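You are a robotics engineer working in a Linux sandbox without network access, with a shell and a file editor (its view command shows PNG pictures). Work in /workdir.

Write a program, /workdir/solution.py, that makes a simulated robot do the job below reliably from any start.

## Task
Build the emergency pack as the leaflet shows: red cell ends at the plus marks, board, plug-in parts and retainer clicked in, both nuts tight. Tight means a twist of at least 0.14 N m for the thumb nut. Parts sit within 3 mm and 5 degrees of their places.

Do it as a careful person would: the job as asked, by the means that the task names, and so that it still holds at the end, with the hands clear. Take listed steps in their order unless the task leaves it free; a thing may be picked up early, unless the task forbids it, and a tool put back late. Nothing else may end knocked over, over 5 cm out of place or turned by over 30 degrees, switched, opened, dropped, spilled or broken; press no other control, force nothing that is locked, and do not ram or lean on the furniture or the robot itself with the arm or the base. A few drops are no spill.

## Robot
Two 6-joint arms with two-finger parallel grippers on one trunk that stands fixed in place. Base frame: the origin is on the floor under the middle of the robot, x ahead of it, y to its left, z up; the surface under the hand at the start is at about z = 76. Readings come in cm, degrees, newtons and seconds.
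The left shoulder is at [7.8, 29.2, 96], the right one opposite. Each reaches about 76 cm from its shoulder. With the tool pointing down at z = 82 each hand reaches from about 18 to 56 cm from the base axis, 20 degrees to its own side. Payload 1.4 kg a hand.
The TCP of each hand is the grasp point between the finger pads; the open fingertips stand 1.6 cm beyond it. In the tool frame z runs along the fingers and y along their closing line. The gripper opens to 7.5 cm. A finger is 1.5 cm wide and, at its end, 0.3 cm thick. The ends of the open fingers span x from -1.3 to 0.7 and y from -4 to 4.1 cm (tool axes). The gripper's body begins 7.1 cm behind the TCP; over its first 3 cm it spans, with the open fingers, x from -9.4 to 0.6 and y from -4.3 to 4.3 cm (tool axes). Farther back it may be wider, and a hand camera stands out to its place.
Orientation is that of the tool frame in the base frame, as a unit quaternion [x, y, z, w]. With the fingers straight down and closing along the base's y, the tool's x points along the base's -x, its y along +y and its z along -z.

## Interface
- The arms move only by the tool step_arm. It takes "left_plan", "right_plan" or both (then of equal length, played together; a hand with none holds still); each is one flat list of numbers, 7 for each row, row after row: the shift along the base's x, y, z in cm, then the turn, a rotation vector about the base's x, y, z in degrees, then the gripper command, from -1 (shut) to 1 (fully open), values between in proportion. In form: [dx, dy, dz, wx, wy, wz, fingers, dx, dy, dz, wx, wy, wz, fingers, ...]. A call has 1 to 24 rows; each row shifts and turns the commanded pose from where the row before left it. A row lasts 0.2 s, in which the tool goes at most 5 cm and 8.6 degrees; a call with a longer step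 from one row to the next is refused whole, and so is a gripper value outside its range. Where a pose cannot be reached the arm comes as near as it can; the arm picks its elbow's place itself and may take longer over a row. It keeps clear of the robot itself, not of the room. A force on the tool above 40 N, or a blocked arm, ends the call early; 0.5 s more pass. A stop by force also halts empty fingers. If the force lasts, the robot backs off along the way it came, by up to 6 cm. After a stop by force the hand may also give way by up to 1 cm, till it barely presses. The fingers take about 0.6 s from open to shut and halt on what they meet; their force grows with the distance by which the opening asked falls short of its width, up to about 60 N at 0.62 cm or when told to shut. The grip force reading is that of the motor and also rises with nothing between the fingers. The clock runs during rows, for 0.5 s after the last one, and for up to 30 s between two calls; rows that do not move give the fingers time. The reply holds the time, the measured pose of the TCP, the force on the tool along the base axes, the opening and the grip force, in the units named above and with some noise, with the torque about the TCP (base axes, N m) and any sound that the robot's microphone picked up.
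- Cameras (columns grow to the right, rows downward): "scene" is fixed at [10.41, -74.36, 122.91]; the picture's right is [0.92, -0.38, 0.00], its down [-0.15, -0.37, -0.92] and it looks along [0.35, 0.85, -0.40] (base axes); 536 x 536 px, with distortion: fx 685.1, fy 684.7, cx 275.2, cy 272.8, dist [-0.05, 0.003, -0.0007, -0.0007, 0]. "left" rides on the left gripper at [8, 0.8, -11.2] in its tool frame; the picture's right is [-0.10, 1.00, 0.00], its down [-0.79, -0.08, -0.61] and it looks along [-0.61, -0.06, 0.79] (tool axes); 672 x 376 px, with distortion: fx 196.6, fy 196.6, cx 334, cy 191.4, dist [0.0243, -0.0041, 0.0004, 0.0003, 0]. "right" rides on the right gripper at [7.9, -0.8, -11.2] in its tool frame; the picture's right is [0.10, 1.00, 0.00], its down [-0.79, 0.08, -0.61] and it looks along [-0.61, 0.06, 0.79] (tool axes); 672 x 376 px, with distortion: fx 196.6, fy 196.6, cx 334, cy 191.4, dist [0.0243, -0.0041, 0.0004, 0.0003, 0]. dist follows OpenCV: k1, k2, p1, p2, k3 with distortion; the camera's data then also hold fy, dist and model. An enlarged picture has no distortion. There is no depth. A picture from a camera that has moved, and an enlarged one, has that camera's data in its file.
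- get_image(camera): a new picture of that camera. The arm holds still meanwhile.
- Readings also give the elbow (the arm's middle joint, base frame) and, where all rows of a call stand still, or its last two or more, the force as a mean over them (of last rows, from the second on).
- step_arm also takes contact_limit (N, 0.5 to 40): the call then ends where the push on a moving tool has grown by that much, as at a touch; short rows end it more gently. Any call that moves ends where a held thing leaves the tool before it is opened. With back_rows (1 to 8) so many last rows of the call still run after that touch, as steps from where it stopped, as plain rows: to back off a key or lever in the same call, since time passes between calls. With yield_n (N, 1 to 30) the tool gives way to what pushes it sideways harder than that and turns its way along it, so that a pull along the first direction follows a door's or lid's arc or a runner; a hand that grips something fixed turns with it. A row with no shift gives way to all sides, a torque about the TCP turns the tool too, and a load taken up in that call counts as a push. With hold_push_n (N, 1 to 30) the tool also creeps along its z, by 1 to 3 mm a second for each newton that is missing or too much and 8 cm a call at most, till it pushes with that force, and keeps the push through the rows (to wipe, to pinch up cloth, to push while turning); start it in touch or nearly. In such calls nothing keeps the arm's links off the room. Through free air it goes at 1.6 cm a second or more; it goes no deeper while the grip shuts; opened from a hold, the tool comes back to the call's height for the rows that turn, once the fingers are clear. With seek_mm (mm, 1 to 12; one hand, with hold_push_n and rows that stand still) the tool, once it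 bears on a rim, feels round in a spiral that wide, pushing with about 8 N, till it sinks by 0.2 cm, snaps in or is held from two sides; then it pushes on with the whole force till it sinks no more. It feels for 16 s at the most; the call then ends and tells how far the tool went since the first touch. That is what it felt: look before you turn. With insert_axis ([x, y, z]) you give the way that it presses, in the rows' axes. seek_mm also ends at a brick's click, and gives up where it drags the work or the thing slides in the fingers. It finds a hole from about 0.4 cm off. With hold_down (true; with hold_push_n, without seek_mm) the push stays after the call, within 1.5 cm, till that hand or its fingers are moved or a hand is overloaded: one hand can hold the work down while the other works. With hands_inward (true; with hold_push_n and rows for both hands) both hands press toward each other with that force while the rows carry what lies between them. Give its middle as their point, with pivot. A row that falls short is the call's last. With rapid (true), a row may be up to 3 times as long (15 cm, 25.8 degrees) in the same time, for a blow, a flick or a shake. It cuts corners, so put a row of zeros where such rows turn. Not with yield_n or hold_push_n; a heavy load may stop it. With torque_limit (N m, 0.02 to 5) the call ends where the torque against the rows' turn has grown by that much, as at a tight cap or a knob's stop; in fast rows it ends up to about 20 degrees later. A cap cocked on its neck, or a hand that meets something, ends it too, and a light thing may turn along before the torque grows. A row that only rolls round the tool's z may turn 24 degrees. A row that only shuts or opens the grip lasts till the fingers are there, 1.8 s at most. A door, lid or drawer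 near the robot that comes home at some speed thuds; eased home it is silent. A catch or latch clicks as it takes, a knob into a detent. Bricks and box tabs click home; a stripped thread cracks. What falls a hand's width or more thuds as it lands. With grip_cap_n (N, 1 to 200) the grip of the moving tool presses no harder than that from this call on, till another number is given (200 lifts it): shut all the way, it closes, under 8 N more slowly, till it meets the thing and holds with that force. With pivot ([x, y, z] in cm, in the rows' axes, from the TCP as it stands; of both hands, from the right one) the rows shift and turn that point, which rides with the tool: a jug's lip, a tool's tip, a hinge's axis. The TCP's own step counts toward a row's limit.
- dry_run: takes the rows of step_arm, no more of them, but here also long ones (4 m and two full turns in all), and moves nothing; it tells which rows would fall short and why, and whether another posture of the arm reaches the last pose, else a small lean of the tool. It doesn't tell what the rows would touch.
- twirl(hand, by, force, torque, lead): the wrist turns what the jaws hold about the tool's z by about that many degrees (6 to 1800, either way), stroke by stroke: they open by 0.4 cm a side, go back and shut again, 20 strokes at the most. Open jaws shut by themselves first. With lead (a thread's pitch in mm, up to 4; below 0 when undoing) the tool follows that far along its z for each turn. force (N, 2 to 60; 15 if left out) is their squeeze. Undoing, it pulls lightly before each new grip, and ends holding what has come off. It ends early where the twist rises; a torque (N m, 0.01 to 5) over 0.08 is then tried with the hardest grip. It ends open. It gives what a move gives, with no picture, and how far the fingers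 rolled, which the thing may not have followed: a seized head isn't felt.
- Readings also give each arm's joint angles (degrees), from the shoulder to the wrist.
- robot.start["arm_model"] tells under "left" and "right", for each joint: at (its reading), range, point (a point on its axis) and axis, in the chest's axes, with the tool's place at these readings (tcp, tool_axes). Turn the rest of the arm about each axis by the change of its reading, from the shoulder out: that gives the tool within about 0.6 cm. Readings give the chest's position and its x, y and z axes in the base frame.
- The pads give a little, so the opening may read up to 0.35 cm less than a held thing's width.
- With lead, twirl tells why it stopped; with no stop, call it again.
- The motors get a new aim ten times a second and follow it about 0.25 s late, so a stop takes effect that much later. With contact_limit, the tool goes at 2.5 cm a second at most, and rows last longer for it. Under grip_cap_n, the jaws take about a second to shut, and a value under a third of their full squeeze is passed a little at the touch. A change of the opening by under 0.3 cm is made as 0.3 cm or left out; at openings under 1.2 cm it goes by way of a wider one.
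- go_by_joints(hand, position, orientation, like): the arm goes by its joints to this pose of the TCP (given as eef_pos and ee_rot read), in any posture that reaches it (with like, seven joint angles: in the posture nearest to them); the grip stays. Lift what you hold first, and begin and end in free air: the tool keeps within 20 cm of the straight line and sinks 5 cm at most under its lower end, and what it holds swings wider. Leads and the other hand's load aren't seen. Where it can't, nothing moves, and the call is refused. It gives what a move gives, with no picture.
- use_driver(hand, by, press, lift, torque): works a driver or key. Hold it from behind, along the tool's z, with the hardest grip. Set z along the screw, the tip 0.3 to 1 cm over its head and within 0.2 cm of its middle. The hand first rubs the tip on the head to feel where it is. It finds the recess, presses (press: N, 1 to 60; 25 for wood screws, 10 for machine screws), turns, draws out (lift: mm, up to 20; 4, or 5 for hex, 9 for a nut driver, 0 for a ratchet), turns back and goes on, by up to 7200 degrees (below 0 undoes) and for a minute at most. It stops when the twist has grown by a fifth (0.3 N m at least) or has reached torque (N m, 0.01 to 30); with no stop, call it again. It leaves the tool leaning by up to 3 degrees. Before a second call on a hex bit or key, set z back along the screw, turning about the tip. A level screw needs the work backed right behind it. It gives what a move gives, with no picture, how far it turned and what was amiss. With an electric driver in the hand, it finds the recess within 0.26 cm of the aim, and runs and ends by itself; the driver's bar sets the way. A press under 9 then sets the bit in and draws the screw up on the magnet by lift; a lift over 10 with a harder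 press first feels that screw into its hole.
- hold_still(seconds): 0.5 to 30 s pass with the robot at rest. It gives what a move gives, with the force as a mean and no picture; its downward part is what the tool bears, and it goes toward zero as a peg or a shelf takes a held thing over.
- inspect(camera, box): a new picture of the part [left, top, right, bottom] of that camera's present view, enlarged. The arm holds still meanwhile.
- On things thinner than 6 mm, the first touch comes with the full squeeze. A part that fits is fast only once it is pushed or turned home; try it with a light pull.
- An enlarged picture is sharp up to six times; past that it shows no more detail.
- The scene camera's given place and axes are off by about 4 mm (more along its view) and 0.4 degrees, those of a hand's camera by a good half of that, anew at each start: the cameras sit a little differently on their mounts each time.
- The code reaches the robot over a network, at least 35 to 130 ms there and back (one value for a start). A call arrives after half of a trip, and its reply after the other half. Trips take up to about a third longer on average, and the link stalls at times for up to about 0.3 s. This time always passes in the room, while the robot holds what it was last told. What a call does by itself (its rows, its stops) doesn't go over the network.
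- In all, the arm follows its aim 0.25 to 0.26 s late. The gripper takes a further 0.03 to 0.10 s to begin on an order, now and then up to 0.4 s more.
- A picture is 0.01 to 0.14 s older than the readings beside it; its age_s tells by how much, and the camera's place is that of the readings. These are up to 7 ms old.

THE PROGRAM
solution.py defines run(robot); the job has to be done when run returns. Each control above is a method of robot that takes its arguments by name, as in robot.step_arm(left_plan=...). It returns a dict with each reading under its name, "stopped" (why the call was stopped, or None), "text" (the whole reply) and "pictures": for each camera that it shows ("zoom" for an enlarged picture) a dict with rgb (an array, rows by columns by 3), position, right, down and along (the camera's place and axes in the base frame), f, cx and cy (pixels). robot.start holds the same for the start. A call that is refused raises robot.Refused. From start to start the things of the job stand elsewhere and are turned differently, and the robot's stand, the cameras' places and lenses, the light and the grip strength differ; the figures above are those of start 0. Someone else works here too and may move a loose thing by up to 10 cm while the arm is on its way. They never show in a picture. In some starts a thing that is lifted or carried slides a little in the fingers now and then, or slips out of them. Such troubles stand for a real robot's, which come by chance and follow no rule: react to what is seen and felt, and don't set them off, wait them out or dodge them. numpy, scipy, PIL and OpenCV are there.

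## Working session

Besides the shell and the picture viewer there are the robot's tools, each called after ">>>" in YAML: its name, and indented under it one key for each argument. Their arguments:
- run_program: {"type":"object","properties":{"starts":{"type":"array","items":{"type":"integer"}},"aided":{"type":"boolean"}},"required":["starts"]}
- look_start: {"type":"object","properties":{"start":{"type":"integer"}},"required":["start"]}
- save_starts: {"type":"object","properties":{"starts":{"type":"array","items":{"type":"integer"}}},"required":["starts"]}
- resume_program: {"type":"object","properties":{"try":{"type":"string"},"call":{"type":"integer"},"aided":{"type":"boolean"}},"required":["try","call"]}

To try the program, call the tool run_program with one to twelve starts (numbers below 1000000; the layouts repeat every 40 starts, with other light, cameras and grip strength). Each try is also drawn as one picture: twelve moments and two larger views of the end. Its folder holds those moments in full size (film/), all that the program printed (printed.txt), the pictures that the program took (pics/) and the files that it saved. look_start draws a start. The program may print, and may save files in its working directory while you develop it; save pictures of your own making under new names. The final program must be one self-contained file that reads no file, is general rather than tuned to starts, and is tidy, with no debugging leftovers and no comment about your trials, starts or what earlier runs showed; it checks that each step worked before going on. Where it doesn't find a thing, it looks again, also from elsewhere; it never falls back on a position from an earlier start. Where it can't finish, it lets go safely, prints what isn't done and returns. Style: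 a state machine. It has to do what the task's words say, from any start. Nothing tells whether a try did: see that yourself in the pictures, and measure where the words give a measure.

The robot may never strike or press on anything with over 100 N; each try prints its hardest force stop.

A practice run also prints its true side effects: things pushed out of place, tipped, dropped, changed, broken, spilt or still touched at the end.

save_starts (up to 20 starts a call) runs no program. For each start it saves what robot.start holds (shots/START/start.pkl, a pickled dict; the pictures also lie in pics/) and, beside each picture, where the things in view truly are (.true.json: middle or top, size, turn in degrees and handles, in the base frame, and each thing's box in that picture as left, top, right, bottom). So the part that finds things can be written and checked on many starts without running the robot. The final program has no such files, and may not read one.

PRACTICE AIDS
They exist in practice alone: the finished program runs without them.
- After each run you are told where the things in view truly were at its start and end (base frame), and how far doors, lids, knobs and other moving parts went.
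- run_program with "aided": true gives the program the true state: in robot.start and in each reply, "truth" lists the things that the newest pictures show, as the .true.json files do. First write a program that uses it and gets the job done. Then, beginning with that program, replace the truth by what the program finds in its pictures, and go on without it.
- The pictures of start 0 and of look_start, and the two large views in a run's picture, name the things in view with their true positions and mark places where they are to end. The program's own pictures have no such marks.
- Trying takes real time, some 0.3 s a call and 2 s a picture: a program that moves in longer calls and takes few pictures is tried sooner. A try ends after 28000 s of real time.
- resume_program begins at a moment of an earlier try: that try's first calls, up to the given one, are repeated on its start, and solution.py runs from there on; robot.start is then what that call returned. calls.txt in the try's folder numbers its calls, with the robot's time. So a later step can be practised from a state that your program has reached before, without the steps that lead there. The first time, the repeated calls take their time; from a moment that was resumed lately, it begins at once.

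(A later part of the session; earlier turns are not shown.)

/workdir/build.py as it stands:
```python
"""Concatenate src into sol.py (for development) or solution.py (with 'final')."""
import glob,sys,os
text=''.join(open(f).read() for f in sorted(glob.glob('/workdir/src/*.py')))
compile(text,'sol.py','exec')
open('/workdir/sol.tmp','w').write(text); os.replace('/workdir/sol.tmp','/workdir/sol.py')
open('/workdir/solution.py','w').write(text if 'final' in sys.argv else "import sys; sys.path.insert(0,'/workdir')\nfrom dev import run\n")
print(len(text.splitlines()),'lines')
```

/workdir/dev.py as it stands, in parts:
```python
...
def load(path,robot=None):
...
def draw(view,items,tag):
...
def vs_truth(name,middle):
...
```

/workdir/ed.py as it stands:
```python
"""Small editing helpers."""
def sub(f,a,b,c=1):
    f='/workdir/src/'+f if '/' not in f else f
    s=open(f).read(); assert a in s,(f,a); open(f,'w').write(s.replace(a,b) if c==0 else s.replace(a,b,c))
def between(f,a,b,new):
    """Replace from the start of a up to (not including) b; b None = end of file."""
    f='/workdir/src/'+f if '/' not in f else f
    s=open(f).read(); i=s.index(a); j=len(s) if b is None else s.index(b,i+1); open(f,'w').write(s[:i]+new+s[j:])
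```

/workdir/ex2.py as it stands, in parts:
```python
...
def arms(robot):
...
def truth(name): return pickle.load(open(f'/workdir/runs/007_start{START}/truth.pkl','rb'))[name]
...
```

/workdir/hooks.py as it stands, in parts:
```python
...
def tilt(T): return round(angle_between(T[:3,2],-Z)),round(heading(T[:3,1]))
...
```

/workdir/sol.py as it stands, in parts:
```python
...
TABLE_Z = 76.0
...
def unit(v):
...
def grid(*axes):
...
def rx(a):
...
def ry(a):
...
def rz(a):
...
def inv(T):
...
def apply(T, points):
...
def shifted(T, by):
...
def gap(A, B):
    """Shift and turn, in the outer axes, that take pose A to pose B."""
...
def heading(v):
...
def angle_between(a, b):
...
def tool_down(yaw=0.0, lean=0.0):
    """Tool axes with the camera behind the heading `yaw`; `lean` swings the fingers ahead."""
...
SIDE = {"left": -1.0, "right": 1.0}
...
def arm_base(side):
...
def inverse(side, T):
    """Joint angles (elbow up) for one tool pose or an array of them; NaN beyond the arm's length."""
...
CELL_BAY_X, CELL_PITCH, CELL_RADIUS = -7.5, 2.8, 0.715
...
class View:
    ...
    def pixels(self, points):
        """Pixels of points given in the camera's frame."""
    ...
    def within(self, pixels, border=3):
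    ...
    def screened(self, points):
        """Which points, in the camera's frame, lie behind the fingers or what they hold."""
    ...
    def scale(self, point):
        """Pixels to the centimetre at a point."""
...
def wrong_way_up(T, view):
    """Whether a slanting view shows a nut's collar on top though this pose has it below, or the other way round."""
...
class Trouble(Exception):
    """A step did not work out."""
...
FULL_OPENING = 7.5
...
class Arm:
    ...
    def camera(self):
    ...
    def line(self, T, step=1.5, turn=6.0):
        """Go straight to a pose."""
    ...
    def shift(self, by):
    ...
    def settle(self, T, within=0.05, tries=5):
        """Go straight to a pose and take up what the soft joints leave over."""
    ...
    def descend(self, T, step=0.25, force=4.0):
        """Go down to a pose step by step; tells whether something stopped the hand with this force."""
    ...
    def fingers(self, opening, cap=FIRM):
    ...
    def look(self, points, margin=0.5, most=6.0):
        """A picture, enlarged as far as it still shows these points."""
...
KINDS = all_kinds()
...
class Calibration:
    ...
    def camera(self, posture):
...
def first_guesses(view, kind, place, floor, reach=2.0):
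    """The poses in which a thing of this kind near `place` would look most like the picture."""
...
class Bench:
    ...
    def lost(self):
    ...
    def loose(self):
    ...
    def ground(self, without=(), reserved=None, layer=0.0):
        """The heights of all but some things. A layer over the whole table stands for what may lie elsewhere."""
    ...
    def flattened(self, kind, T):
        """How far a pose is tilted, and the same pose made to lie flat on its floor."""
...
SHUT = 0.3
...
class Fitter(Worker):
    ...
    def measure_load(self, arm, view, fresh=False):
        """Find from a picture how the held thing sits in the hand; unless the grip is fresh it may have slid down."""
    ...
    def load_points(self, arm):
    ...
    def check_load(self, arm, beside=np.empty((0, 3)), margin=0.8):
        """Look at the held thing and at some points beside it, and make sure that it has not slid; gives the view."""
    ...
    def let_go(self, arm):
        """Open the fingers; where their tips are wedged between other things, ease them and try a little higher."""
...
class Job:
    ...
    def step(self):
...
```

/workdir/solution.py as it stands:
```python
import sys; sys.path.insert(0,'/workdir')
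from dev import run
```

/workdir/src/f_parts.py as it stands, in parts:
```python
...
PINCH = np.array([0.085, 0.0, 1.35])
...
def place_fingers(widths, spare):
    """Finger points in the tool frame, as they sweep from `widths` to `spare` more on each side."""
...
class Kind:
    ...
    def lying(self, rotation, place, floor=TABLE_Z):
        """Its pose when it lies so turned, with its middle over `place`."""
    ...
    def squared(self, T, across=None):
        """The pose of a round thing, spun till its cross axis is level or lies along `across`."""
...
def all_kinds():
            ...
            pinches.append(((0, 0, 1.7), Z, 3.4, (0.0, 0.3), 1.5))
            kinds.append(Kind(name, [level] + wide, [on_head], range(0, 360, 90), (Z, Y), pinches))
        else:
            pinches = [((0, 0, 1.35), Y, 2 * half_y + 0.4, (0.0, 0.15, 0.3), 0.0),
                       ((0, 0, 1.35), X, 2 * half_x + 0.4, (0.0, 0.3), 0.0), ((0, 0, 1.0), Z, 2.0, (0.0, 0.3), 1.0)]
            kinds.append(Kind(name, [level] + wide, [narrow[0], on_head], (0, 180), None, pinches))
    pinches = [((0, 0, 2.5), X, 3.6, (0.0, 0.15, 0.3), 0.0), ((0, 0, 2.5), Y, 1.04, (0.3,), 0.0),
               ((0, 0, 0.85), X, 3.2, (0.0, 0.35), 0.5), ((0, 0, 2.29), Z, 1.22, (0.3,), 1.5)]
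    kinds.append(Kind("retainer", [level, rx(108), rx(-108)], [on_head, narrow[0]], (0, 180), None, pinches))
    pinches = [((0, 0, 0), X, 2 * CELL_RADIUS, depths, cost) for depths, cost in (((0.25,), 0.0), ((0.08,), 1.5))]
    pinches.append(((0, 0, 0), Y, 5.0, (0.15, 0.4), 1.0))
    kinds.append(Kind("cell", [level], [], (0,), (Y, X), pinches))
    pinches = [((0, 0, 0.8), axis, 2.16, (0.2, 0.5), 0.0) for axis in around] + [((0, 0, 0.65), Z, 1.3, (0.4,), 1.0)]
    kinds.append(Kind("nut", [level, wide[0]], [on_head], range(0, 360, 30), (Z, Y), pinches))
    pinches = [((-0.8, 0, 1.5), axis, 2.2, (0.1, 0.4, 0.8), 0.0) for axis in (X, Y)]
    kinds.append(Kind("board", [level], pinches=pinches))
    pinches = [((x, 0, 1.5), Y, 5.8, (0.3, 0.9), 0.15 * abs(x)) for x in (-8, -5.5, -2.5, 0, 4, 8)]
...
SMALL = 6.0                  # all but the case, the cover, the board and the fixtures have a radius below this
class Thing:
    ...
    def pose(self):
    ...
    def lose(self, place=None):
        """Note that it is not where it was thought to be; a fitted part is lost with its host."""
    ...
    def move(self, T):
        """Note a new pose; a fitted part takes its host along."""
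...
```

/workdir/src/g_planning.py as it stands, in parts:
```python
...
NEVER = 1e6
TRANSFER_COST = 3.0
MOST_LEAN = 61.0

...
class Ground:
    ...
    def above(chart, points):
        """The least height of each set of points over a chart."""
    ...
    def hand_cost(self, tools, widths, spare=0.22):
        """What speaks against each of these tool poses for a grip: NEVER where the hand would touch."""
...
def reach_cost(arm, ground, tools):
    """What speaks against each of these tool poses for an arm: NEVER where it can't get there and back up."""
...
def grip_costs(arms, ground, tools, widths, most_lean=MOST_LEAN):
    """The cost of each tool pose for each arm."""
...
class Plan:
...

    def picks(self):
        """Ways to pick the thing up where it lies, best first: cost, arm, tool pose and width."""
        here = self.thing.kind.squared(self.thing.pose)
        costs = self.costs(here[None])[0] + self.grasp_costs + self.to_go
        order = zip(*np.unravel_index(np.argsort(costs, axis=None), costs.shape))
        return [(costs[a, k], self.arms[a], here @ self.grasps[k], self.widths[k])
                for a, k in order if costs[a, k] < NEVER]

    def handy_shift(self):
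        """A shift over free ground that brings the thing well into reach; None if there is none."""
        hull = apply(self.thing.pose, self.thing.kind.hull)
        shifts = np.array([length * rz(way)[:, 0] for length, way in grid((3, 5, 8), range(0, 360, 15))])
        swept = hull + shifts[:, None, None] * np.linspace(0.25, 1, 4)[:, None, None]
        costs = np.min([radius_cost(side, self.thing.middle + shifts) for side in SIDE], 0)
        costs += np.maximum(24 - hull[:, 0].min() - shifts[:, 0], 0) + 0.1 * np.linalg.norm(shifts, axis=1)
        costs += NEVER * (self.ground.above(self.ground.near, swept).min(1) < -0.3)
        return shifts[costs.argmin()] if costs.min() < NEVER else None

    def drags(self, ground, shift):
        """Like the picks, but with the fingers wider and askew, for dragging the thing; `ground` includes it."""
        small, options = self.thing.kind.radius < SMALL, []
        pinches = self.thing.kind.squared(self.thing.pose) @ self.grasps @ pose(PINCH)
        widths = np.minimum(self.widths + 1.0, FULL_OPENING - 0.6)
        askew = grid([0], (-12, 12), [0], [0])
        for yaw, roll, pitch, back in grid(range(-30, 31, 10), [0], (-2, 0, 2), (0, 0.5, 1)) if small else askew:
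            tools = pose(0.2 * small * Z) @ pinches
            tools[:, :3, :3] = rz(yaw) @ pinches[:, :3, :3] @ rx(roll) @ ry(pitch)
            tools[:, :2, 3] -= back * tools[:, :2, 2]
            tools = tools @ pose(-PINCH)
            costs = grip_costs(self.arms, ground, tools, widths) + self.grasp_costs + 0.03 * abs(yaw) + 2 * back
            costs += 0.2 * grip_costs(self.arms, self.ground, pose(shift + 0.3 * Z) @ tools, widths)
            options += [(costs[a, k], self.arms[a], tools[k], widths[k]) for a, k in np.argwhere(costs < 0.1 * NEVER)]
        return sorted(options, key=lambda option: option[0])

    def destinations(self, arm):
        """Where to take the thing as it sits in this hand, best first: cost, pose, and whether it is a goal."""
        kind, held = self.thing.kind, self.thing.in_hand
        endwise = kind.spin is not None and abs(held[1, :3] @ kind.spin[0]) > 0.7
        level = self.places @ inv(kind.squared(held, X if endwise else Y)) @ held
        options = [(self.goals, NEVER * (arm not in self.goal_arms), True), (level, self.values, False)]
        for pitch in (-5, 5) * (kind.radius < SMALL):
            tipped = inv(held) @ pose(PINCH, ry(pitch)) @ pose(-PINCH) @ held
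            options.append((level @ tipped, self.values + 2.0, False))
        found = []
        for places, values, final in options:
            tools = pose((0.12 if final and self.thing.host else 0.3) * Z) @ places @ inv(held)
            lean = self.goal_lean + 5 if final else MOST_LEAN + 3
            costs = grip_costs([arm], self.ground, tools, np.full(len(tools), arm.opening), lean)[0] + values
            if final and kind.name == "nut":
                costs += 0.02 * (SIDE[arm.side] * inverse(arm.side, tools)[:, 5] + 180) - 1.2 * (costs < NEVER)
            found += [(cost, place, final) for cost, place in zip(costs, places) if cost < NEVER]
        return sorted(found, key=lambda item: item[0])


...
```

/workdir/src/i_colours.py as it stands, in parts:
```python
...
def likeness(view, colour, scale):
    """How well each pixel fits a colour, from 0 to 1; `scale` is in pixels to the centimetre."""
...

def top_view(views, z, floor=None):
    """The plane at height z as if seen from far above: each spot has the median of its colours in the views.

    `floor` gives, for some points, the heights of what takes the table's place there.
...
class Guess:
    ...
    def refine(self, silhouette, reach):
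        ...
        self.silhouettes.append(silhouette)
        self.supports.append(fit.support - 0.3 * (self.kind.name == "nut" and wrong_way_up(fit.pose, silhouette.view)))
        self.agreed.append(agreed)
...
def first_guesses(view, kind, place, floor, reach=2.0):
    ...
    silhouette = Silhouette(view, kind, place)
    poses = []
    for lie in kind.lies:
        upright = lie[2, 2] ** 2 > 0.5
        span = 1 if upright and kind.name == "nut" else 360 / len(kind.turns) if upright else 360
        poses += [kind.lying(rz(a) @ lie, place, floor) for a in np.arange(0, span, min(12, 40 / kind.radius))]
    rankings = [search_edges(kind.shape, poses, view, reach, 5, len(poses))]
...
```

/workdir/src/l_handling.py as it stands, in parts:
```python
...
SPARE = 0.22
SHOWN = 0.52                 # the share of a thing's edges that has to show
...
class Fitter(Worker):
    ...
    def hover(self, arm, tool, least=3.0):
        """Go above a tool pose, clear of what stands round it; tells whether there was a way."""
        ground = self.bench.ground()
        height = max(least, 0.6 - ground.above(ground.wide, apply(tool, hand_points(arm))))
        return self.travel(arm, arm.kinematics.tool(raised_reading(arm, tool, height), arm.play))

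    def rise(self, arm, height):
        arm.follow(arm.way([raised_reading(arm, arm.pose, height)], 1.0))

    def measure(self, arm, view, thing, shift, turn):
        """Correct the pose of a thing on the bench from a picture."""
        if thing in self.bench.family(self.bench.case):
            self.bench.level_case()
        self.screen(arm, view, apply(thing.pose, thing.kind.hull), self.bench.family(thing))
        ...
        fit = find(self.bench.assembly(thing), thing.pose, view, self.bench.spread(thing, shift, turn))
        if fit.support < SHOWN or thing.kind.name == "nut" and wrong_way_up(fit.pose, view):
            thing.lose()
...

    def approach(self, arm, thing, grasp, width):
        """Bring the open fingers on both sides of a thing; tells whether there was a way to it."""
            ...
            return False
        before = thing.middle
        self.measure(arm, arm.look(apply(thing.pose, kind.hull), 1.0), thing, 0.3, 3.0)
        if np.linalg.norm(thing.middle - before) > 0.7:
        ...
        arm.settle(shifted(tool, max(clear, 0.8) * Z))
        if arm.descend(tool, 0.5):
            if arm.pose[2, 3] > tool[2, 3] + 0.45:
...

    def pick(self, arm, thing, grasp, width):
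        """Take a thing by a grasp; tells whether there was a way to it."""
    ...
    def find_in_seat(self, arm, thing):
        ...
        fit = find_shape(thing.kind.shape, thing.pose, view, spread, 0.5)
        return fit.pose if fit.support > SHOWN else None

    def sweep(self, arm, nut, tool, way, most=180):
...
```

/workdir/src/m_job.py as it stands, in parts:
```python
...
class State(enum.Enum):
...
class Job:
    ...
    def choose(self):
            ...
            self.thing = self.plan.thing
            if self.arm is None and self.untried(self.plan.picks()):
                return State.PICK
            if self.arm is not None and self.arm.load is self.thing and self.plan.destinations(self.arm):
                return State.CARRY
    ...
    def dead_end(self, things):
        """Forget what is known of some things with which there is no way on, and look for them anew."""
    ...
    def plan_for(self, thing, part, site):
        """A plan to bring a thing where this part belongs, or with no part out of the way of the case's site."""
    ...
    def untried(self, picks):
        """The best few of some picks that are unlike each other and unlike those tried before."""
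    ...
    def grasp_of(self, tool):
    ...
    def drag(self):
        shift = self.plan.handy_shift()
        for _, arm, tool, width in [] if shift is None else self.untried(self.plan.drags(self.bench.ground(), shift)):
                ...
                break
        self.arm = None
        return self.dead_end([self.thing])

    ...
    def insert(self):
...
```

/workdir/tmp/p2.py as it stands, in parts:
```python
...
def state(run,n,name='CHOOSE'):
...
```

```bash
cd /workdir && cat > tmp/e.py <<'EOF'
from ed import *
sub('i_colours.py','''def top_view(views, z, floor=None):''','''def end_colours(T, view):
    """How well each end of a cell at this pose, as far as it shows, has its colour (0 to 1)."""
    eye, shares = apply(inv(T), view.camera[:3, 3]), []
    rim = np.array([ry(angle) @ unit(eye * [1, 0, 1]) for angle in range(-50, 51, 20)]) * CELL_RADIUS
    for colour, middle in (("red", 1.8), ("green", -1.8)):
        seen = apply(inv(view.camera) @ T, np.vstack([rim + (middle + y) * Y for y in (-0.3, 0, 0.3)]))
        u, v = view.pixels(seen)[view.within(view.pixels(seen)) & ~view.screened(seen)].astype(int).T
        shares.append(likeness(view, colour, view.scale(T[:3, 3]))[v, u].mean() if len(u) > 5 else 1.0)
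    return shares


def wrong_way(kind, T, view):
    """Whether a picture belies that a cell or a nut lies this way round."""
    return min(end_colours(T, view)) < 0.3 if kind.name == "cell" else kind.name == "nut" and wrong_way_up(T, view)


def top_view(views, z, floor=None):''')
sub('i_colours.py','''0.3 * (self.kind.name == "nut" and wrong_way_up(fit.pose, silhouette.view)))''','''0.3 * wrong_way(self.kind, fit.pose, silhouette.view))''')
sub('l_handling.py','''thing.kind.name == "nut" and wrong_way_up(fit.pose, view):''','''wrong_way(thing.kind, fit.pose, view):''')
EOF
PYTHONPATH=. python3 tmp/e.py && python3 build.py && cat > tmp/c1.py <<'EOF'
from dev import *
import collections
out=collections.defaultdict(list)
for f in sorted(glob.glob('runs/03[34]_*/dbg/*cell*.pkl')):
    view,items=load(f); tag=os.path.basename(f)[4:-4].rstrip('123')+('' if f[-5] in '123' else '_search')
    out[tag].append((min(end_colours(items[0][1],view)),f))
for k,L in out.items():
    L.sort(); print(k,len(L),np.percentile([a for a,_ in L],[2,5,10,50]),[(round(float(a),2),f[5:-4].replace('_start','/').replace('/dbg','')[:10]) for a,f in L[:12] if a<0.6])
EOF
time ./py tmp/c1.py
```

```text
3066 lines
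cell_search 138 [0.   0.84 0.93 1.  ] [(0.0, '033/91/009'), (0.0, '034/91/009'), (0.0, '034/91/010'), (0.0, '034/91/011'), (0.0, '034/91/012')]
cell 69 [0.32 0.9  0.96 1.  ] [(0.0, '034/91/108'), (0.0, '034/91/112')]
held_cell 194 [0.   0.74 0.79 0.99] [(0.0, '034/91/109'), (0.0, '034/91/110'), (0.0, '034/91/111'), (0.0, '034/91/113'), (0.0, '034/91/114'), (0.0, '034/91/116'), (0.56, '034/57/103')]
seat_cell 48 [0.9  0.96 0.98 1.  ] [(0.0, '034/91/119')]
real	0m22.287s
user	0m15.735s
sys	0m0.438s
```

```bash
cd /workdir && cat > tmp/c2.py <<'EOF'
from dev import *
view,items=load('runs/034_start91/dbg/009_cell.pkl'); K=KINDS['cell']
G=first_guesses(view,K,np.array([49.62,-18.62,76.8]),76.0)
for g in G: print(apply(g.pose,K.centre),round(heading(g.pose[:,1]),1),g.pose[2,:3],np.round(g.supports,2),round(g.agreed[0]/g.areas[0],2))
EOF
./py tmp/c2.py
```

```text
[ 50.56 -18.38  76.68] 3.5 [ 0.13 -0.02  0.99] [0.53] 0.78
[ 50.44 -18.44  76.67] 174.8 [-0.02 -0.03  1.  ] [0.17] -0.13
[ 50.56 -18.64  76.53] -17.0 [-0.01  0.16  0.99] [0.31] 0.37
[ 50.58 -18.46  76.66] -5.1 [0.04 0.03 1.  ] [0.55] 0.73
[ 50.56 -18.23  76.71] 17.4 [0.02 0.04 1.  ] [0.31] 0.42
[ 49.24 -18.29  76.69] 178.6 [-0.07 -0.01  1.  ] [0.28] 0.42
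```

```bash
cd /workdir && cat > tmp/e.py <<'EOF'
from ed import *
between('i_colours.py','def end_colours(T, view):','def top_view(views','''def wrong_way_round(T, view):
    """Whether an end of a cell at this pose shows without its colour."""
    eye = apply(inv(T), view.camera[:3, 3])
    rim = np.array([ry(angle) @ unit(eye * [1, 0, 1]) for angle in range(-50, 51, 20)]) * CELL_RADIUS
    for colour, middle in (("red", 1.8), ("green", -1.8)):
        seen = apply(inv(view.camera) @ T, np.vstack([rim + (middle + y) * Y for y in (-0.3, 0, 0.3)]))
        u, v = view.pixels(seen)[view.within(view.pixels(seen)) & ~view.screened(seen)].astype(int).T
        if len(u) > 5 and likeness(view, colour, view.scale(T[:3, 3]))[v, u].mean() < 0.3:
            return True
    return False


def belied(kind, T, view):
    """Whether a picture shows a cell or a nut the other way round than this pose has it."""
    return kind.name == "cell" and wrong_way_round(T, view) or kind.name == "nut" and wrong_way_up(T, view)


''')
sub('i_colours.py','0.3 * wrong_way(self.kind','0.3 * belied(self.kind')
sub('l_handling.py','wrong_way(thing.kind, fit.pose, view):','belied(thing.kind, fit.pose, view):')
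sub('l_handling.py','''        return fit.pose if fit.support > SHOWN else None
''','''        turned = thing.kind.name == "cell" and wrong_way_round(fit.pose, view)
        return fit.pose if fit.support > SHOWN and not turned else None
''')
sub('i_colours.py','''    poses = []
    for lie in kind.lies:''','''    poses, step = [], min(12, (18 if kind.radius < SMALL else 40) / kind.radius)
    for lie in kind.lies:''')
sub('i_colours.py','np.arange(0, span, min(12, 40 / kind.radius))]','np.arange(0, span, step)]')
sub('f_parts.py','''[level, rx(108), rx(-108)], [on_head, narrow[0]]''','''[level, rx(92), rx(-92)], [on_head, rx(108)]''')
sub('g_planning.py','MOST_LEAN = 61.0','MOST_LEAN = 57.0')
between('g_planning.py','    def drags(self, ground, shift):','    def destinations(self, arm):','''    def drags(self, ground, shift):
        """Like the picks, but with the hand rolled aside, for dragging a large thing; `ground` includes it."""
        rolls = np.array([pose(PINCH, rx(roll)) @ pose(-PINCH) for roll in (-12, 12)])
        tools = (self.thing.pose @ self.grasps @ rolls[:, None]).reshape(-1, 4, 4)
        widths = np.tile(np.minimum(self.widths + 1.0, FULL_OPENING - 0.6), len(rolls))
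        costs = grip_costs(self.arms, ground, tools, widths) + np.tile(self.grasp_costs, len(rolls))
        costs += 0.2 * grip_costs(self.arms, self.ground, pose(shift + 0.3 * Z) @ tools, widths)
        return self.ranked(costs, tools, widths)

    def rakes(self, shift):
        """Like the picks, but with the shut fingertips on the table behind a small thing that they are to draw."""
        way, middle = unit(shift), np.append(self.thing.middle[:2], TABLE_Z + 0.7)
        rim = ((middle - apply(self.thing.pose, self.thing.kind.corners)) @ way).max()
        choices = grid((1.3, 0.9, 0.5, 0.1), (-20, -10, 0, 10, 20), range(0, 61, 5), range(-90, 91, 15))
        tools = np.array([pose(middle - (rim + beyond) * way, tool_down(heading(-way) + yaw, lean) @ rz(roll))
                          for beyond, yaw, lean, roll in choices]) @ pose(-PINCH - 0.25 * Z)
        widths = np.zeros(len(tools))
        costs = self.ground.hand_cost(tools, widths, 0) + np.abs(choices) @ [-5, 0.05, 0.03, 0.005]
        costs = costs + [sum(reach_cost(arm, self.ground, pose(by) @ tools) for by in (-0.3 * way, shift))
                         for arm in self.arms]
        return self.ranked(costs, tools, widths)

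''')
between('g_planning.py','    def picks(self):','    def handy_shift(self):','''    def ranked(self, costs, tools, widths):
        """The choices whose costs, given by arm and tool pose, allow them, best first: cost, arm, pose and width."""
        order = zip(*np.unravel_index(np.argsort(costs, axis=None), costs.shape))
        return [(costs[a, k], self.arms[a], tools[k], widths[k]) for a, k in order if costs[a, k] < 0.1 * NEVER]

    def picks(self):
        """Ways to pick the thing up where it lies."""
        here = self.thing.kind.squared(self.thing.pose)
        return self.ranked(self.costs(here[None])[0] + self.grasp_costs + self.to_go, here @ self.grasps, self.widths)

''')
between('l_handling.py','''        before = thing.middle
        self.measure(arm, arm.look(apply(thing.pose, kind.hull), 1.0), thing, 0.3, 3.0)''','''        if arm.descend(tool, 0.5):''','''        ground = self.bench.ground()
        for _ in range(2):
            moved = self.sight_loose(arm, thing)
            tool = kind.squared(thing.pose) @ grasp
            sure = max(5 * moved, np.linalg.norm(gap(arm.pose, tool)[0][:2])) < 1.5
            arm.grip = min(width + 2 * SPARE + 0.1, FULL_OPENING)
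            clear = 0.4 - ground.above(ground.near, apply(tool, place_fingers(width, SPARE)))
            arm.settle(shifted(tool, max(clear, 0.8) * Z))
            if sure:
                break
''')
sub('l_handling.py','''    def approach(self, arm, thing, grasp, width):''','''    def sight_loose(self, arm, thing):
        """Measure a thing that the hand is about to touch; tells how far it lay from where it was thought to be."""
        before = thing.middle
        self.measure(arm, arm.look(apply(thing.pose, thing.kind.hull), 1.0), thing, 0.3, 3.0)
        moved = np.linalg.norm(thing.middle - before)
        if moved > 0.7:
            raise Trouble(f"the {thing.name} has been moved")
        return moved

    def approach(self, arm, thing, grasp, width):''')
sub('l_handling.py','''    def pick(self, arm, thing, grasp, width):''','''    def rake(self, arm, thing, tool, shift):
        """Draw a small thing over the table with the shut fingertips; tells whether there was a way to it."""
        arm.grip, offset = SHUT, shifted(tool, -thing.middle)
        if not self.hover(arm, tool):
            return False
        self.sight_loose(arm, thing)
        tool, height = shifted(offset, thing.middle), apply(thing.pose, thing.kind.corners)[:, 2].max() - TABLE_Z
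        arm.settle(shifted(tool, height * Z), 0.15)
        arm.descend(shifted(tool, -0.7 * Z))
        thing.move(shifted(thing.pose, shift))
        arm.line(shifted(arm.pose, shift), 0.4)
        self.rise(arm, 3.0)
        return True

    def pick(self, arm, thing, grasp, width):''')
between('m_job.py','''        shift = self.plan.handy_shift()''','''        self.arm = None
        return self.dead_end([self.thing])''','''        thing, shift = self.thing, self.plan.handy_shift()
        small = thing.kind.radius < SMALL
        ways = [] if shift is None else self.plan.rakes(shift) if small else self.plan.drags(self.bench.ground(), shift)
        for _, arm, tool, width in self.untried(ways):
            self.tried_grips.append((arm, tool))
            if (self.worker.rake(arm, thing, tool, shift) if small
                    else self.worker.drag(arm, thing, self.grasp_of(tool), width, shift)):
                self.tried_grips = []
                break
''')
sub('m_job.py','''            if self.arm is None and self.untried(self.plan.picks()):
                return State.PICK
''','''            if self.arm is None and self.plan.far() and not self.dead_ends:
                return State.DRAG
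            if self.arm is None and self.untried(self.plan.picks()):
                return State.PICK
''')
sub('g_planning.py','''    def handy_shift(self):''','''    def far(self):
        """Whether the thing is small and lies where a hand that reaches it has no sure grip."""
        radius = min(np.linalg.norm((self.thing.middle - arm_base(side))[:2]) for side in SIDE)
        return self.thing.kind.radius < SMALL and radius > SURE_RADIUS

    def handy_shift(self):''')
sub('g_planning.py','MOST_LEAN = 57.0\n','MOST_LEAN, SURE_RADIUS = 57.0, 65.0\n')
EOF
PYTHONPATH=. python3 tmp/e.py && python3 build.py && ./py tmp/c2.py && cat > tmp/d1.py <<'EOF'
import sys; sys.path.insert(0,'tmp')
from p2 import *
for run,n,name in (('033_start14',467,'fuse'),('034_start14',559,'fuse'),('034_start48',914,'button'),('034_start48',964,'button'),('034_start48',1004,'button'),('033_start91',1122,'cover')):
    job=state(run,n,name); b=job.bench; b.case.seen[:3,:3]=Rotation.from_matrix(b.case.seen[:3,:3]).as_matrix(); th=b.things[name]
    plan=job.plan_for(th,th,b.case.pose); t=time.time(); s=plan.handy_shift(); D=plan.drags(b.ground(),s) if name=='cover' else plan.rakes(s); print(th.middle,plan.far(),s,len(D),round(time.time()-t,1))
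    job.tried_grips=[]
    for c,a,T,w in job.untried(D)[:2]: print('  ',round(c,1),a.side,apply(T,PINCH+0.25*Z)-th.middle,tilt(T),'yz %.2f'%T[2,1],w,inverse(a.side,T).round())
EOF
./py tmp/d1.py
```

```text
3110 lines
[ 50.55 -18.33  76.73] -0.5 [ 0.07 -0.03  1.  ] [0.89] 0.85
[ 50.4  -18.32  76.79] 179.5 [-0.1   0.06  0.99] [0.36] -0.04
[ 50.56 -18.65  76.45] -15.7 [-0.02  0.03  1.  ] [0.3] 0.41
[ 50.55 -18.33  76.73] -0.5 [ 0.06 -0.03  1.  ] [0.92] 0.86
[ 50.56 -18.16  76.65] 14.8 [0.1  0.01 1.  ] [0.31] 0.48
[ 49.24 -18.32  76.68] 179.4 [-0.   -0.01  1.  ] [0.41] 0.42
runs/033_start14/st/0527_CHOOSE.pkl
[76.05 37.96 76.5 ] True [-8.  0.  0.] 43 0.2
   -3.8 left [2.7 0.  0.2] (60, 18) yz 0.84 0.0 [ -6.  80.  48.  -6.  76. -83.]
   -3.2 left [2.7 0.  0.2] (60, 8) yz 0.84 0.0 [ -9.  81.  44.  -2.  65. -90.]
runs/034_start14/st/0559_CHOOSE.pkl
[77.26 37.87 76.5 ] True [-8.  0.  0.] 16 0.2
   -2.6 left [2.68 0.   0.2 ] (60, -20) yz 0.87 0.0 [  -9.   85.   38.    0.   65. -105.]
   -1.3 left [2.68 0.   0.2 ] (60, 8) yz 0.84 0.0 [ -9.  87.  32.   4.  65. -90.]
runs/034_start48/st/0914_CHOOSE.pkl
[73.05 28.06 76.55] True [-8.  0.  0.] 478 0.2
   -4.7 left [1.92 0.   0.15] (50, 110) yz -0.38 0.0 [-0. 75. 44. 11. 90. 30.]
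   -4.7 left [1.92 0.   0.15] (45, 180) yz -0.71 0.0 [-3. 73. 51. 11. 88. 88.]
runs/034_start48/st/0964_CHOOSE.pkl
[75.93 29.61 76.55] True [-8.  0.  0.] 122 0.2
   -4.3 left [2.4  0.   0.15] (60, 152) yz -0.84 0.0 [-4. 79. 49. -8. 87. 73.]
   -4.3 left [2.4  0.   0.15] (55, 180) yz -0.82 0.0 [-4. 80. 45.  0. 87. 88.]
runs/034_start48/st/1004_CHOOSE.pkl
[76.6  31.64 76.55] True [-8.  0.  0.] 104 0.2
   -4.2 left [2.45 0.   0.15] (60, 180) yz -0.87 0.0 [-6. 82. 46. -7. 85. 87.]
   -4.1 left [2.45 0.   0.15] (60, 152) yz -0.84 0.0 [-6. 83. 42. -4. 85. 72.]
runs/033_start91/st/1122_CHOOSE.pkl
[20.6   9.83 77.3 ] False [5. 0. 0.] 98 0.1
   4.5 left [ 0.11  2.4  -0.08] (23, 172) yz 0.20 6.8 [ 22.  15. 149.  22.  68. 105.]
   4.6 left [ 0.11  2.47 -0.09] (13, -5) yz -0.21 6.8 [ 49.  20. 130.  35.  78. -46.]
```

```bash
cd /workdir && cat > tmp/e.py <<'EOF'
from ed import *
sub('g_planning.py','range(0, 61, 5), range(-90, 91, 15))','range(0, 61, 5), (-90, 0, 90))')
sub('g_planning.py','[-5, 0.05, 0.03, 0.005]','[-5, 0.05, 0.03, -0.01]')
EOF
PYTHONPATH=. python3 tmp/e.py && python3 build.py && ./py tmp/d1.py | grep -v runs | head -9; cat > tmp/hr.py <<'EOF'
W=job.worker; B=job.bench
def go(state=None):
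    if state: job.state=state
    while job.state not in (State.CHOOSE,None) or B.lost():
        log(f'[{r.calls}] t={r.t:.0f} {job.state.name}'); job.step()
go()
for th in B.loose():
    for k in range(3):
        job.plan=job.plan_for(th,None,B.case.pose); job.thing=th
        if not job.plan.far(): break
        log('RAKE',th.name,th.middle,vs_truth(th.name,th.middle)); go(State.DRAG); log('RAKED',th.name,th.middle,vs_truth(th.name,th.middle))
th=B.things['retainer']
V=[('A',1,1,92),('B',0,0,92),('C',1,1,90),('D',1,1,94),('E',0,2,92)]
for tag,firm,touch,ang in V*2:
  try:
    plan=job.plan_for(th,None,B.case.pose); plan.thing=th; job.thing=th
    P=[p for p in plan.picks() if abs(p[3]-3.2)<0.01]
    if not P: log('no pick'); break
    for _,arm,tool,w in P[:5]:
        if W.pick(arm,th,job.grasp_of(tool),w): break
    for _,pl,_ in [d for d in plan.destinations(arm) if abs(d[1][2,2])<0.06][:8]:
        pl=th.kind.lying(pl[:3,:3]@rx(np.sign(pl[2,1])*(ang-92)),apply(pl,th.kind.centre))
        if W.hover(arm,pl@inv(th.in_hand),2.0): break
    if firm: arm.fingers(0.0)
    W.check_load(arm); tool=pl@inv(th.in_hand); arm.settle(shifted(tool,0.6*Z),0.1)
    if touch: arm.descend(shifted(tool,-0.6*Z))
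    else: arm.descend(shifted(tool,0.15*Z),0.2)
    if touch==1: arm.shift(0.2*Z)
    z=arm.pose[2,3]-tool[2,3]; v=arm.look(W.load_points(arm),0.8); before=th.in_hand; W.measure_load(arm,v); mine=angle_between((arm.pose@th.in_hand)[:3,2],Z); t0=r.truth['retainer'][0]
    W.let_go(arm); th.seen=B.flattened(th.kind,th.seen)[1]; W.rise(arm,3.0); arm.look(apply(th.pose,th.kind.hull),1.0); t1=r.truth['retainer'][0]
    log(f'TRIAL {tag} z {z:.2f} mine {mine:.1f} held {t0["tilt"]} {t0["centre"][2]} -> {t1["tilt"]}')
    if t1['tilt']!=90: th.lose(); go(State.CHOOSE)
  except Trouble as e:
    log('TRIAL',tag,'trouble',e); go(State.RECOVER)
    if any(a.load for a in W.arms): job.arm=next(a for a in W.arms if a.load); go(State.LAY_DOWN)
job.state=None
EOF
echo "{'limit':9000,'hook':'/workdir/tmp/hr.py'}" > cfg.txt
```

```text
3110 lines
[76.05 37.96 76.5 ] True [-8.  0.  0.] 14 0.1
   -4.5 left [2.7 0.  0.2] (60, -20) yz 0.87 0.0 [  -9.   80.   48.   -5.   65. -106.]
   -0.1 left [2.3 0.  0.2] (50, -20) yz 0.77 0.0 [  -8.   84.   31.   18.   69. -109.]
[77.26 37.87 76.5 ] True [-8.  0.  0.] 7 0.1
   -4.0 left [2.68 0.   0.2 ] (60, -20) yz 0.87 0.0 [  -9.   85.   38.    0.   65. -105.]
   1.5 left [1.48 0.   0.2 ] (60, -20) yz 0.87 0.0 [  -9.   80.   48.   -5.   65. -106.]
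[73.05 28.06 76.55] True [-8.  0.  0.] 142 0.1
   -6.1 left [1.92 0.   0.15] (45, 180) yz -0.71 0.0 [-3. 73. 51. 11. 88. 88.]
   -5.8 left [1.92 0.   0.15] (55, 180) yz -0.82 0.0 [ -3.  70.  66. -11.  88.  88.]
```

>>> run_program:
  starts: [14,48,57,46,55,91]
  aided: true

```text
start 14: the program ran to its end; ended at 749 s after 643 calls; force stops 0; side effects: none; picture: runs/035_start14/film.png
truly, at the start (base frame, cm): pack case middle [51.1, 4.5, 78.5], turned -117.0 degrees; battery cell middle [54.7, -16.8, 76.7], turned -123.0 degrees; battery cell middle [42.6, -20.5, 77.1], turned 13.0 degrees; battery cell middle [41.1, -32.2, 77.4], turned 78.0 degrees; pack cover middle [34.2, 8.4, 77.3], turned 85.0 degrees; control board middle [59.8, -27.1, 77.0], turned -171.0 degrees; fuse carrier middle [76.4, 37.3, 76.5], turned 68.0 degrees; current selector middle [39.9, 26.0, 76.6], turned -63.0 degrees; test button middle [57.4, 21.5, 77.1], turned 3.0 degrees; lamp terminal middle [50.1, 28.7, 77.1], turned 99.0 degrees; mains terminal middle [51.9, 45.1, 76.5], turned 111.0 degrees; cell retainer middle [37.5, 33.6, 76.9], turned 5.0 degrees; thumb nut middle [35.2, -14.8, 76.6], turned -149.0 degrees; thumb nut middle [34.4, -24.2, 76.6], turned -3.0 degrees; cell rest middle [44.4, -28.8, 76.8], turned -100.0 degrees; kitting block middle [50.4, 30.4, 76.6], turned -91.0 degrees
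truly, at the end (base frame, cm): pack case middle [51.1, 4.5, 78.5], turned -117.0 degrees; battery cell middle [54.7, -16.8, 76.7], turned -123.0 degrees; battery cell middle [42.6, -20.5, 77.1], turned 13.0 degrees; battery cell middle [41.1, -32.2, 77.4], turned 78.0 degrees; pack cover middle [34.2, 8.4, 77.3], turned 85.0 degrees; control board middle [59.8, -27.1, 77.0], turned -171.0 degrees; fuse carrier middle [68.3, 37.2, 76.5], turned 66.0 degrees; current selector middle [39.9, 26.0, 76.6], turned -63.0 degrees; test button middle [57.4, 21.5, 77.1], turned 3.0 degrees; lamp terminal middle [50.1, 28.7, 77.1], turned 99.0 degrees; mains terminal middle [51.9, 45.1, 76.5], turned 111.0 degrees; cell retainer middle [36.0, 37.7, 76.9], turned -90.0 degrees; thumb nut middle [35.2, -14.8, 76.6], turned -149.0 degrees; thumb nut middle [34.4, -24.2, 76.6], turned -3.0 degrees; kitting block middle [50.4, 30.4, 76.6], turned -91.0 degrees; cell rest middle [44.4, -28.8, 76.8], turned -100.0 degrees

start 48: the program ran to its end; ended at 459 s after 352 calls; force stops 0; side effects: none; picture: runs/035_start48/film.png
truly, at the start (base frame, cm): pack case middle [50.0, 7.0, 78.5], turned -90.0 degrees; battery cell middle [45.9, -18.1, 77.5], turned -118.0 degrees; battery cell middle [36.8, -17.5, 76.7], turned -53.0 degrees; battery cell middle [63.2, -26.4, 76.7], turned -167.0 degrees; pack cover middle [34.9, 8.9, 77.3], turned 76.0 degrees; control board middle [60.7, -6.9, 77.0], turned 111.0 degrees; fuse carrier middle [40.2, 34.8, 76.5], turned 178.0 degrees; current selector middle [62.5, 4.3, 76.6], turned -132.0 degrees; test button middle [73.4, 28.7, 76.5], turned -87.0 degrees; lamp terminal middle [34.0, 33.2, 76.5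], turned -9.0 degrees; mains terminal middle [44.2, 17.6, 76.5], turned 8.0 degrees; cell retainer middle [58.9, 18.5, 76.9], turned -99.0 degrees; thumb nut middle [31.6, -14.0, 76.6], turned -66.0 degrees; thumb nut middle [31.8, -20.0, 76.6], turned -86.0 degrees; kitting block middle [50.0, 36.0, 76.6], turned -90.0 degrees; cell rest middle [43.9, -21.7, 76.8], turned -118.0 degrees
truly, at the end (base frame, cm): pack case middle [50.0, 7.0, 78.5], turned -90.0 degrees; battery cell middle [45.9, -18.1, 77.5], turned -118.0 degrees; battery cell middle [36.8, -17.5, 76.7], turned -53.0 degrees; battery cell middle [63.2, -26.4, 76.7], turned -167.0 degrees; pack cover middle [34.9, 8.9, 77.3], turned 76.0 degrees; control board middle [60.7, -6.9, 77.0], turned 111.0 degrees; fuse carrier middle [40.2, 34.8, 76.5], turned 178.0 degrees; current selector middle [62.5, 4.3, 76.6], turned -132.0 degrees; test button middle [65.1, 28.2, 76.6], turned -176.0 degrees; lamp terminal middle [34.0, 33.2, 76.5], turned -9.0 degrees; mains terminal middle [44.2, 17.6, 76.5], turned 8.0 degrees; cell retainer middle [58.9, 18.5, 76.9], turned -99.0 degrees; thumb nut middle [31.6, -14.0, 76.6], turned -66.0 degrees; thumb nut middle [31.8, -20.0, 76.6], turned -86.0 degrees; kitting block middle [50.0, 36.0, 76.6], turned -90.0 degrees; leaflet middle [78.0, 0.3, 89.3], turned -90.0 degrees

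start 57: the program ran to its end; ended at 754 s after 655 calls; force stops 0; side effects: none; picture: runs/035_start57/film.png
truly, at the start (base frame, cm): pack case middle [40.0, 12.0, 78.5], turned -90.0 degrees; battery cell middle [32.5, -3.8, 77.2], turned 19.0 degrees; battery cell middle [32.7, -24.6, 76.7], turned -46.0 degrees; battery cell middle [53.2, -13.1, 76.7], turned 141.0 degrees; pack cover middle [22.5, 15.3, 77.3], turned 82.0 degrees; control board middle [49.9, 5.2, 77.0], turned -75.0 degrees; fuse carrier middle [36.6, 32.2, 77.1], turned 17.0 degrees; current selector middle [53.4, 21.0, 76.6], turned 149.0 degrees; test button middle [53.8, 43.3, 76.5], turned -7.0 degrees; lamp terminal middle [57.3, 25.1, 76.5], turned -80.0 degrees; mains terminal middle [33.7, 54.0, 76.5], turned -27.0 degrees; cell retainer middle [44.3, 42.0, 77.5], turned 145.0 degrees; thumb nut middle [22.0, -15.7, 76.6], turned 14.0 degrees; thumb nut middle [23.5, -21.1, 76.6], turned -21.0 degrees; cell rest middle [33.5, -10.7, 76.8], turned -80.0 degrees; kitting block middle [40.0, 41.0, 76.6], turned -90.0 degrees
truly, at the end (base frame, cm): pack case middle [40.0, 12.0, 78.5], turned -90.0 degrees; battery cell middle [32.5, -3.8, 77.2], turned 19.0 degrees; battery cell middle [32.7, -24.6, 76.7], turned -46.0 degrees; battery cell middle [53.2, -13.1, 76.7], turned 141.0 degrees; pack cover middle [22.5, 15.3, 77.3], turned 82.0 degrees; control board middle [49.9, 5.2, 77.0], turned -75.0 degrees; fuse carrier middle [36.6, 32.2, 77.1], turned 17.0 degrees; current selector middle [53.4, 21.0, 76.6], turned 149.0 degrees; test button middle [53.8, 43.3, 76.5], turned -7.0 degrees; lamp terminal middle [57.3, 25.1, 76.5], turned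 -80.0 degrees; mains terminal middle [33.7, 54.0, 76.5], turned -27.0 degrees; cell retainer middle [44.5, -23.3, 76.9], turned -119.0 degrees; thumb nut middle [22.0, -15.7, 76.6], turned 14.0 degrees; thumb nut middle [23.5, -21.1, 76.6], turned -21.0 degrees; cell rest middle [33.5, -10.7, 76.8], turned -80.0 degrees; kitting block middle [40.0, 41.0, 76.6], turned -90.0 degrees

start 46: the program ran to its end; ended at 351 s after 264 calls; force stops 0; side effects: none; picture: runs/035_start46/film.png
truly, at the start (base frame, cm): pack case middle [46.4, -5.7, 78.5], turned -100.0 degrees; battery cell middle [31.3, -28.3, 76.7], turned -161.0 degrees; battery cell middle [36.8, -19.4, 76.7], turned 41.0 degrees; battery cell middle [37.2, -38.3, 77.0], turned -32.0 degrees; pack cover middle [31.5, 1.8, 77.3], turned -99.0 degrees; control board middle [55.0, -31.5, 77.0], turned -58.0 degrees; fuse carrier middle [55.0, 14.1, 76.5], turned -165.0 degrees; current selector middle [47.5, 11.3, 76.6], turned 28.0 degrees; test button middle [48.0, 40.7, 76.6], turned -125.0 degrees; lamp terminal middle [59.2, 33.5, 76.5], turned 118.0 degrees; mains terminal middle [58.3, 24.3, 76.5], turned 140.0 degrees; cell retainer middle [29.1, 26.4, 76.9], turned 74.0 degrees; thumb nut middle [28.7, -16.7, 76.6], turned -174.0 degrees; thumb nut middle [28.3, -32.2, 76.6], turned -63.0 degrees; cell rest middle [41.0, -30.0, 76.8], turned -90.0 degrees; kitting block middle [45.0, 26.0, 76.6], turned -90.0 degrees
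truly, at the end (base frame, cm): pack case middle [46.4, -5.7, 78.5], turned -100.0 degrees; battery cell middle [31.3, -28.3, 76.7], turned -161.0 degrees; battery cell middle [36.8, -19.4, 76.7], turned 41.0 degrees; battery cell middle [37.2, -38.3, 77.0], turned -32.0 degrees; pack cover middle [31.5, 1.8, 77.3], turned -99.0 degrees; control board middle [55.0, -31.5, 77.0], turned -58.0 degrees; fuse carrier middle [55.0, 14.1, 76.5], turned -165.0 degrees; current selector middle [47.5, 11.3, 76.6], turned 28.0 degrees; test button middle [48.0, 40.7, 76.6], turned -125.0 degrees; lamp terminal middle [59.2, 33.5, 76.5], turned 118.0 degrees; mains terminal middle [58.3, 24.3, 76.5], turned 140.0 degrees; cell retainer middle [29.1, 26.4, 76.9], turned 74.0 degrees; thumb nut middle [28.7, -16.7, 76.6], turned -174.0 degrees; thumb nut middle [28.3, -32.2, 76.6], turned -63.0 degrees; kitting block middle [45.0, 26.0, 76.6], turned -90.0 degrees; cell rest middle [41.0, -30.0, 76.8], turned -90.0 degrees

start 55: the program ran to its end; ended at 747 s after 618 calls; force stops 0; side effects: none; picture: runs/035_start55/film.png
truly, at the start (base frame, cm): pack case middle [45.0, 7.0, 78.5], turned -90.0 degrees; battery cell middle [41.0, -16.0, 77.5], turned -90.0 degrees; battery cell middle [50.4, -23.9, 76.7], turned 138.0 degrees; battery cell middle [46.5, -33.5, 76.7], turned -158.0 degrees; pack cover middle [36.5, 2.4, 77.3], turned -92.0 degrees; control board middle [54.2, -14.4, 77.0], turned 179.0 degrees; fuse carrier middle [54.7, 20.6, 76.5], turned 107.0 degrees; current selector middle [55.7, 26.2, 76.6], turned 128.0 degrees; test button middle [43.0, 35.3, 77.1], turned 16.0 degrees; lamp terminal middle [28.8, 15.2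, 76.5], turned 16.0 degrees; mains terminal middle [53.4, 47.7, 77.1], turned 30.0 degrees; cell retainer middle [53.4, 6.2, 76.9], turned 43.0 degrees; thumb nut middle [31.8, -18.1, 76.6], turned -147.0 degrees; thumb nut middle [28.4, -12.3, 76.6], turned -36.0 degrees; cell rest middle [41.0, -20.0, 76.8], turned -90.0 degrees; kitting block middle [46.3, 39.8, 76.6], turned -97.0 degrees
truly, at the end (base frame, cm): pack case middle [45.0, 7.0, 78.5], turned -90.0 degrees; battery cell middle [41.0, -16.0, 77.5], turned -90.0 degrees; battery cell middle [50.4, -23.9, 76.7], turned 138.0 degrees; battery cell middle [46.5, -33.5, 76.7], turned -158.0 degrees; pack cover middle [36.5, 2.4, 77.3], turned -92.0 degrees; control board middle [54.2, -14.4, 77.0], turned 179.0 degrees; fuse carrier middle [54.7, 20.6, 76.5], turned 107.0 degrees; current selector middle [55.7, 26.2, 76.6], turned 128.0 degrees; test button middle [43.0, 35.3, 77.1], turned 16.0 degrees; lamp terminal middle [28.8, 15.2, 76.5], turned 16.0 degrees; mains terminal middle [53.4, 47.7, 77.1], turned 30.0 degrees; cell retainer middle [32.7, 26.5, 76.9], turned 150.0 degrees; thumb nut middle [31.8, -18.1, 76.6], turned -147.0 degrees; thumb nut middle [28.4, -12.3, 76.6], turned -36.0 degrees; kitting block middle [46.3, 39.8, 76.6], turned -97.0 degrees; cell rest middle [41.0, -20.0, 76.8], turned -90.0 degrees

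start 91: the program ran to its end; ended at 739 s after 648 calls; force stops 0; side effects: none; picture: runs/035_start91/film.png
truly, at the start (base frame, cm): pack case middle [37.0, 6.6, 78.5], turned -78.0 degrees; battery cell middle [51.1, -3.9, 76.7], turned 60.0 degrees; battery cell middle [51.6, -17.5, 76.7], turned -90.0 degrees; battery cell middle [33.2, -28.7, 77.0], turned 163.0 degrees; pack cover middle [21.3, 10.2, 77.3], turned -93.0 degrees; control board middle [55.5, -26.2, 77.0], turned -38.0 degrees; fuse carrier middle [23.1, 28.3, 76.5], turned 108.0 degrees; current selector middle [27.7, 46.7, 76.6], turned 171.0 degrees; test button middle [46.2, 14.2, 76.5], turned -75.0 degrees; lamp terminal middle [54.3, 4.8, 76.5], turned -102.0 degrees; mains terminal middle [22.9, 43.8, 76.5], turned -146.0 degrees; cell retainer middle [51.5, 20.9, 76.9], turned 178.0 degrees; thumb nut middle [23.7, -10.0, 76.6], turned 143.0 degrees; thumb nut middle [28.6, -24.2, 76.6], turned 111.0 degrees; cell rest middle [36.0, -20.0, 76.8], turned -90.0 degrees; kitting block middle [40.0, 36.0, 76.6], turned -90.0 degrees
truly, at the end (base frame, cm): pack case middle [37.0, 6.6, 78.5], turned -78.0 degrees; battery cell middle [51.1, -3.9, 76.7], turned 60.0 degrees; battery cell middle [51.6, -17.5, 76.7], turned -90.0 degrees; battery cell middle [33.2, -28.7, 77.0], turned 163.0 degrees; pack cover middle [21.3, 10.2, 77.3], turned -93.0 degrees; control board middle [55.5, -26.2, 77.0], turned -38.0 degrees; fuse carrier middle [23.1, 28.3, 76.5], turned 108.0 degrees; current selector middle [27.7, 46.7, 76.6], turned 171.0 degrees; test button middle [46.2, 14.2, 76.5], turned -75.0 degrees; lamp terminal middle [54.3, 4.8, 76.5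], turned -102.0 degrees; mains terminal middle [22.9, 43.8, 76.5], turned -146.0 degrees; cell retainer middle [46.5, 20.5, 77.0], turned 1.0 degrees; thumb nut middle [23.7, -10.0, 76.6], turned 143.0 degrees; thumb nut middle [28.6, -24.2, 76.6], turned 111.0 degrees; kitting block middle [40.0, 36.0, 76.6], turned -90.0 degrees; leaflet middle [68.7, 5.7, 89.3], turned -85.0 degrees
```

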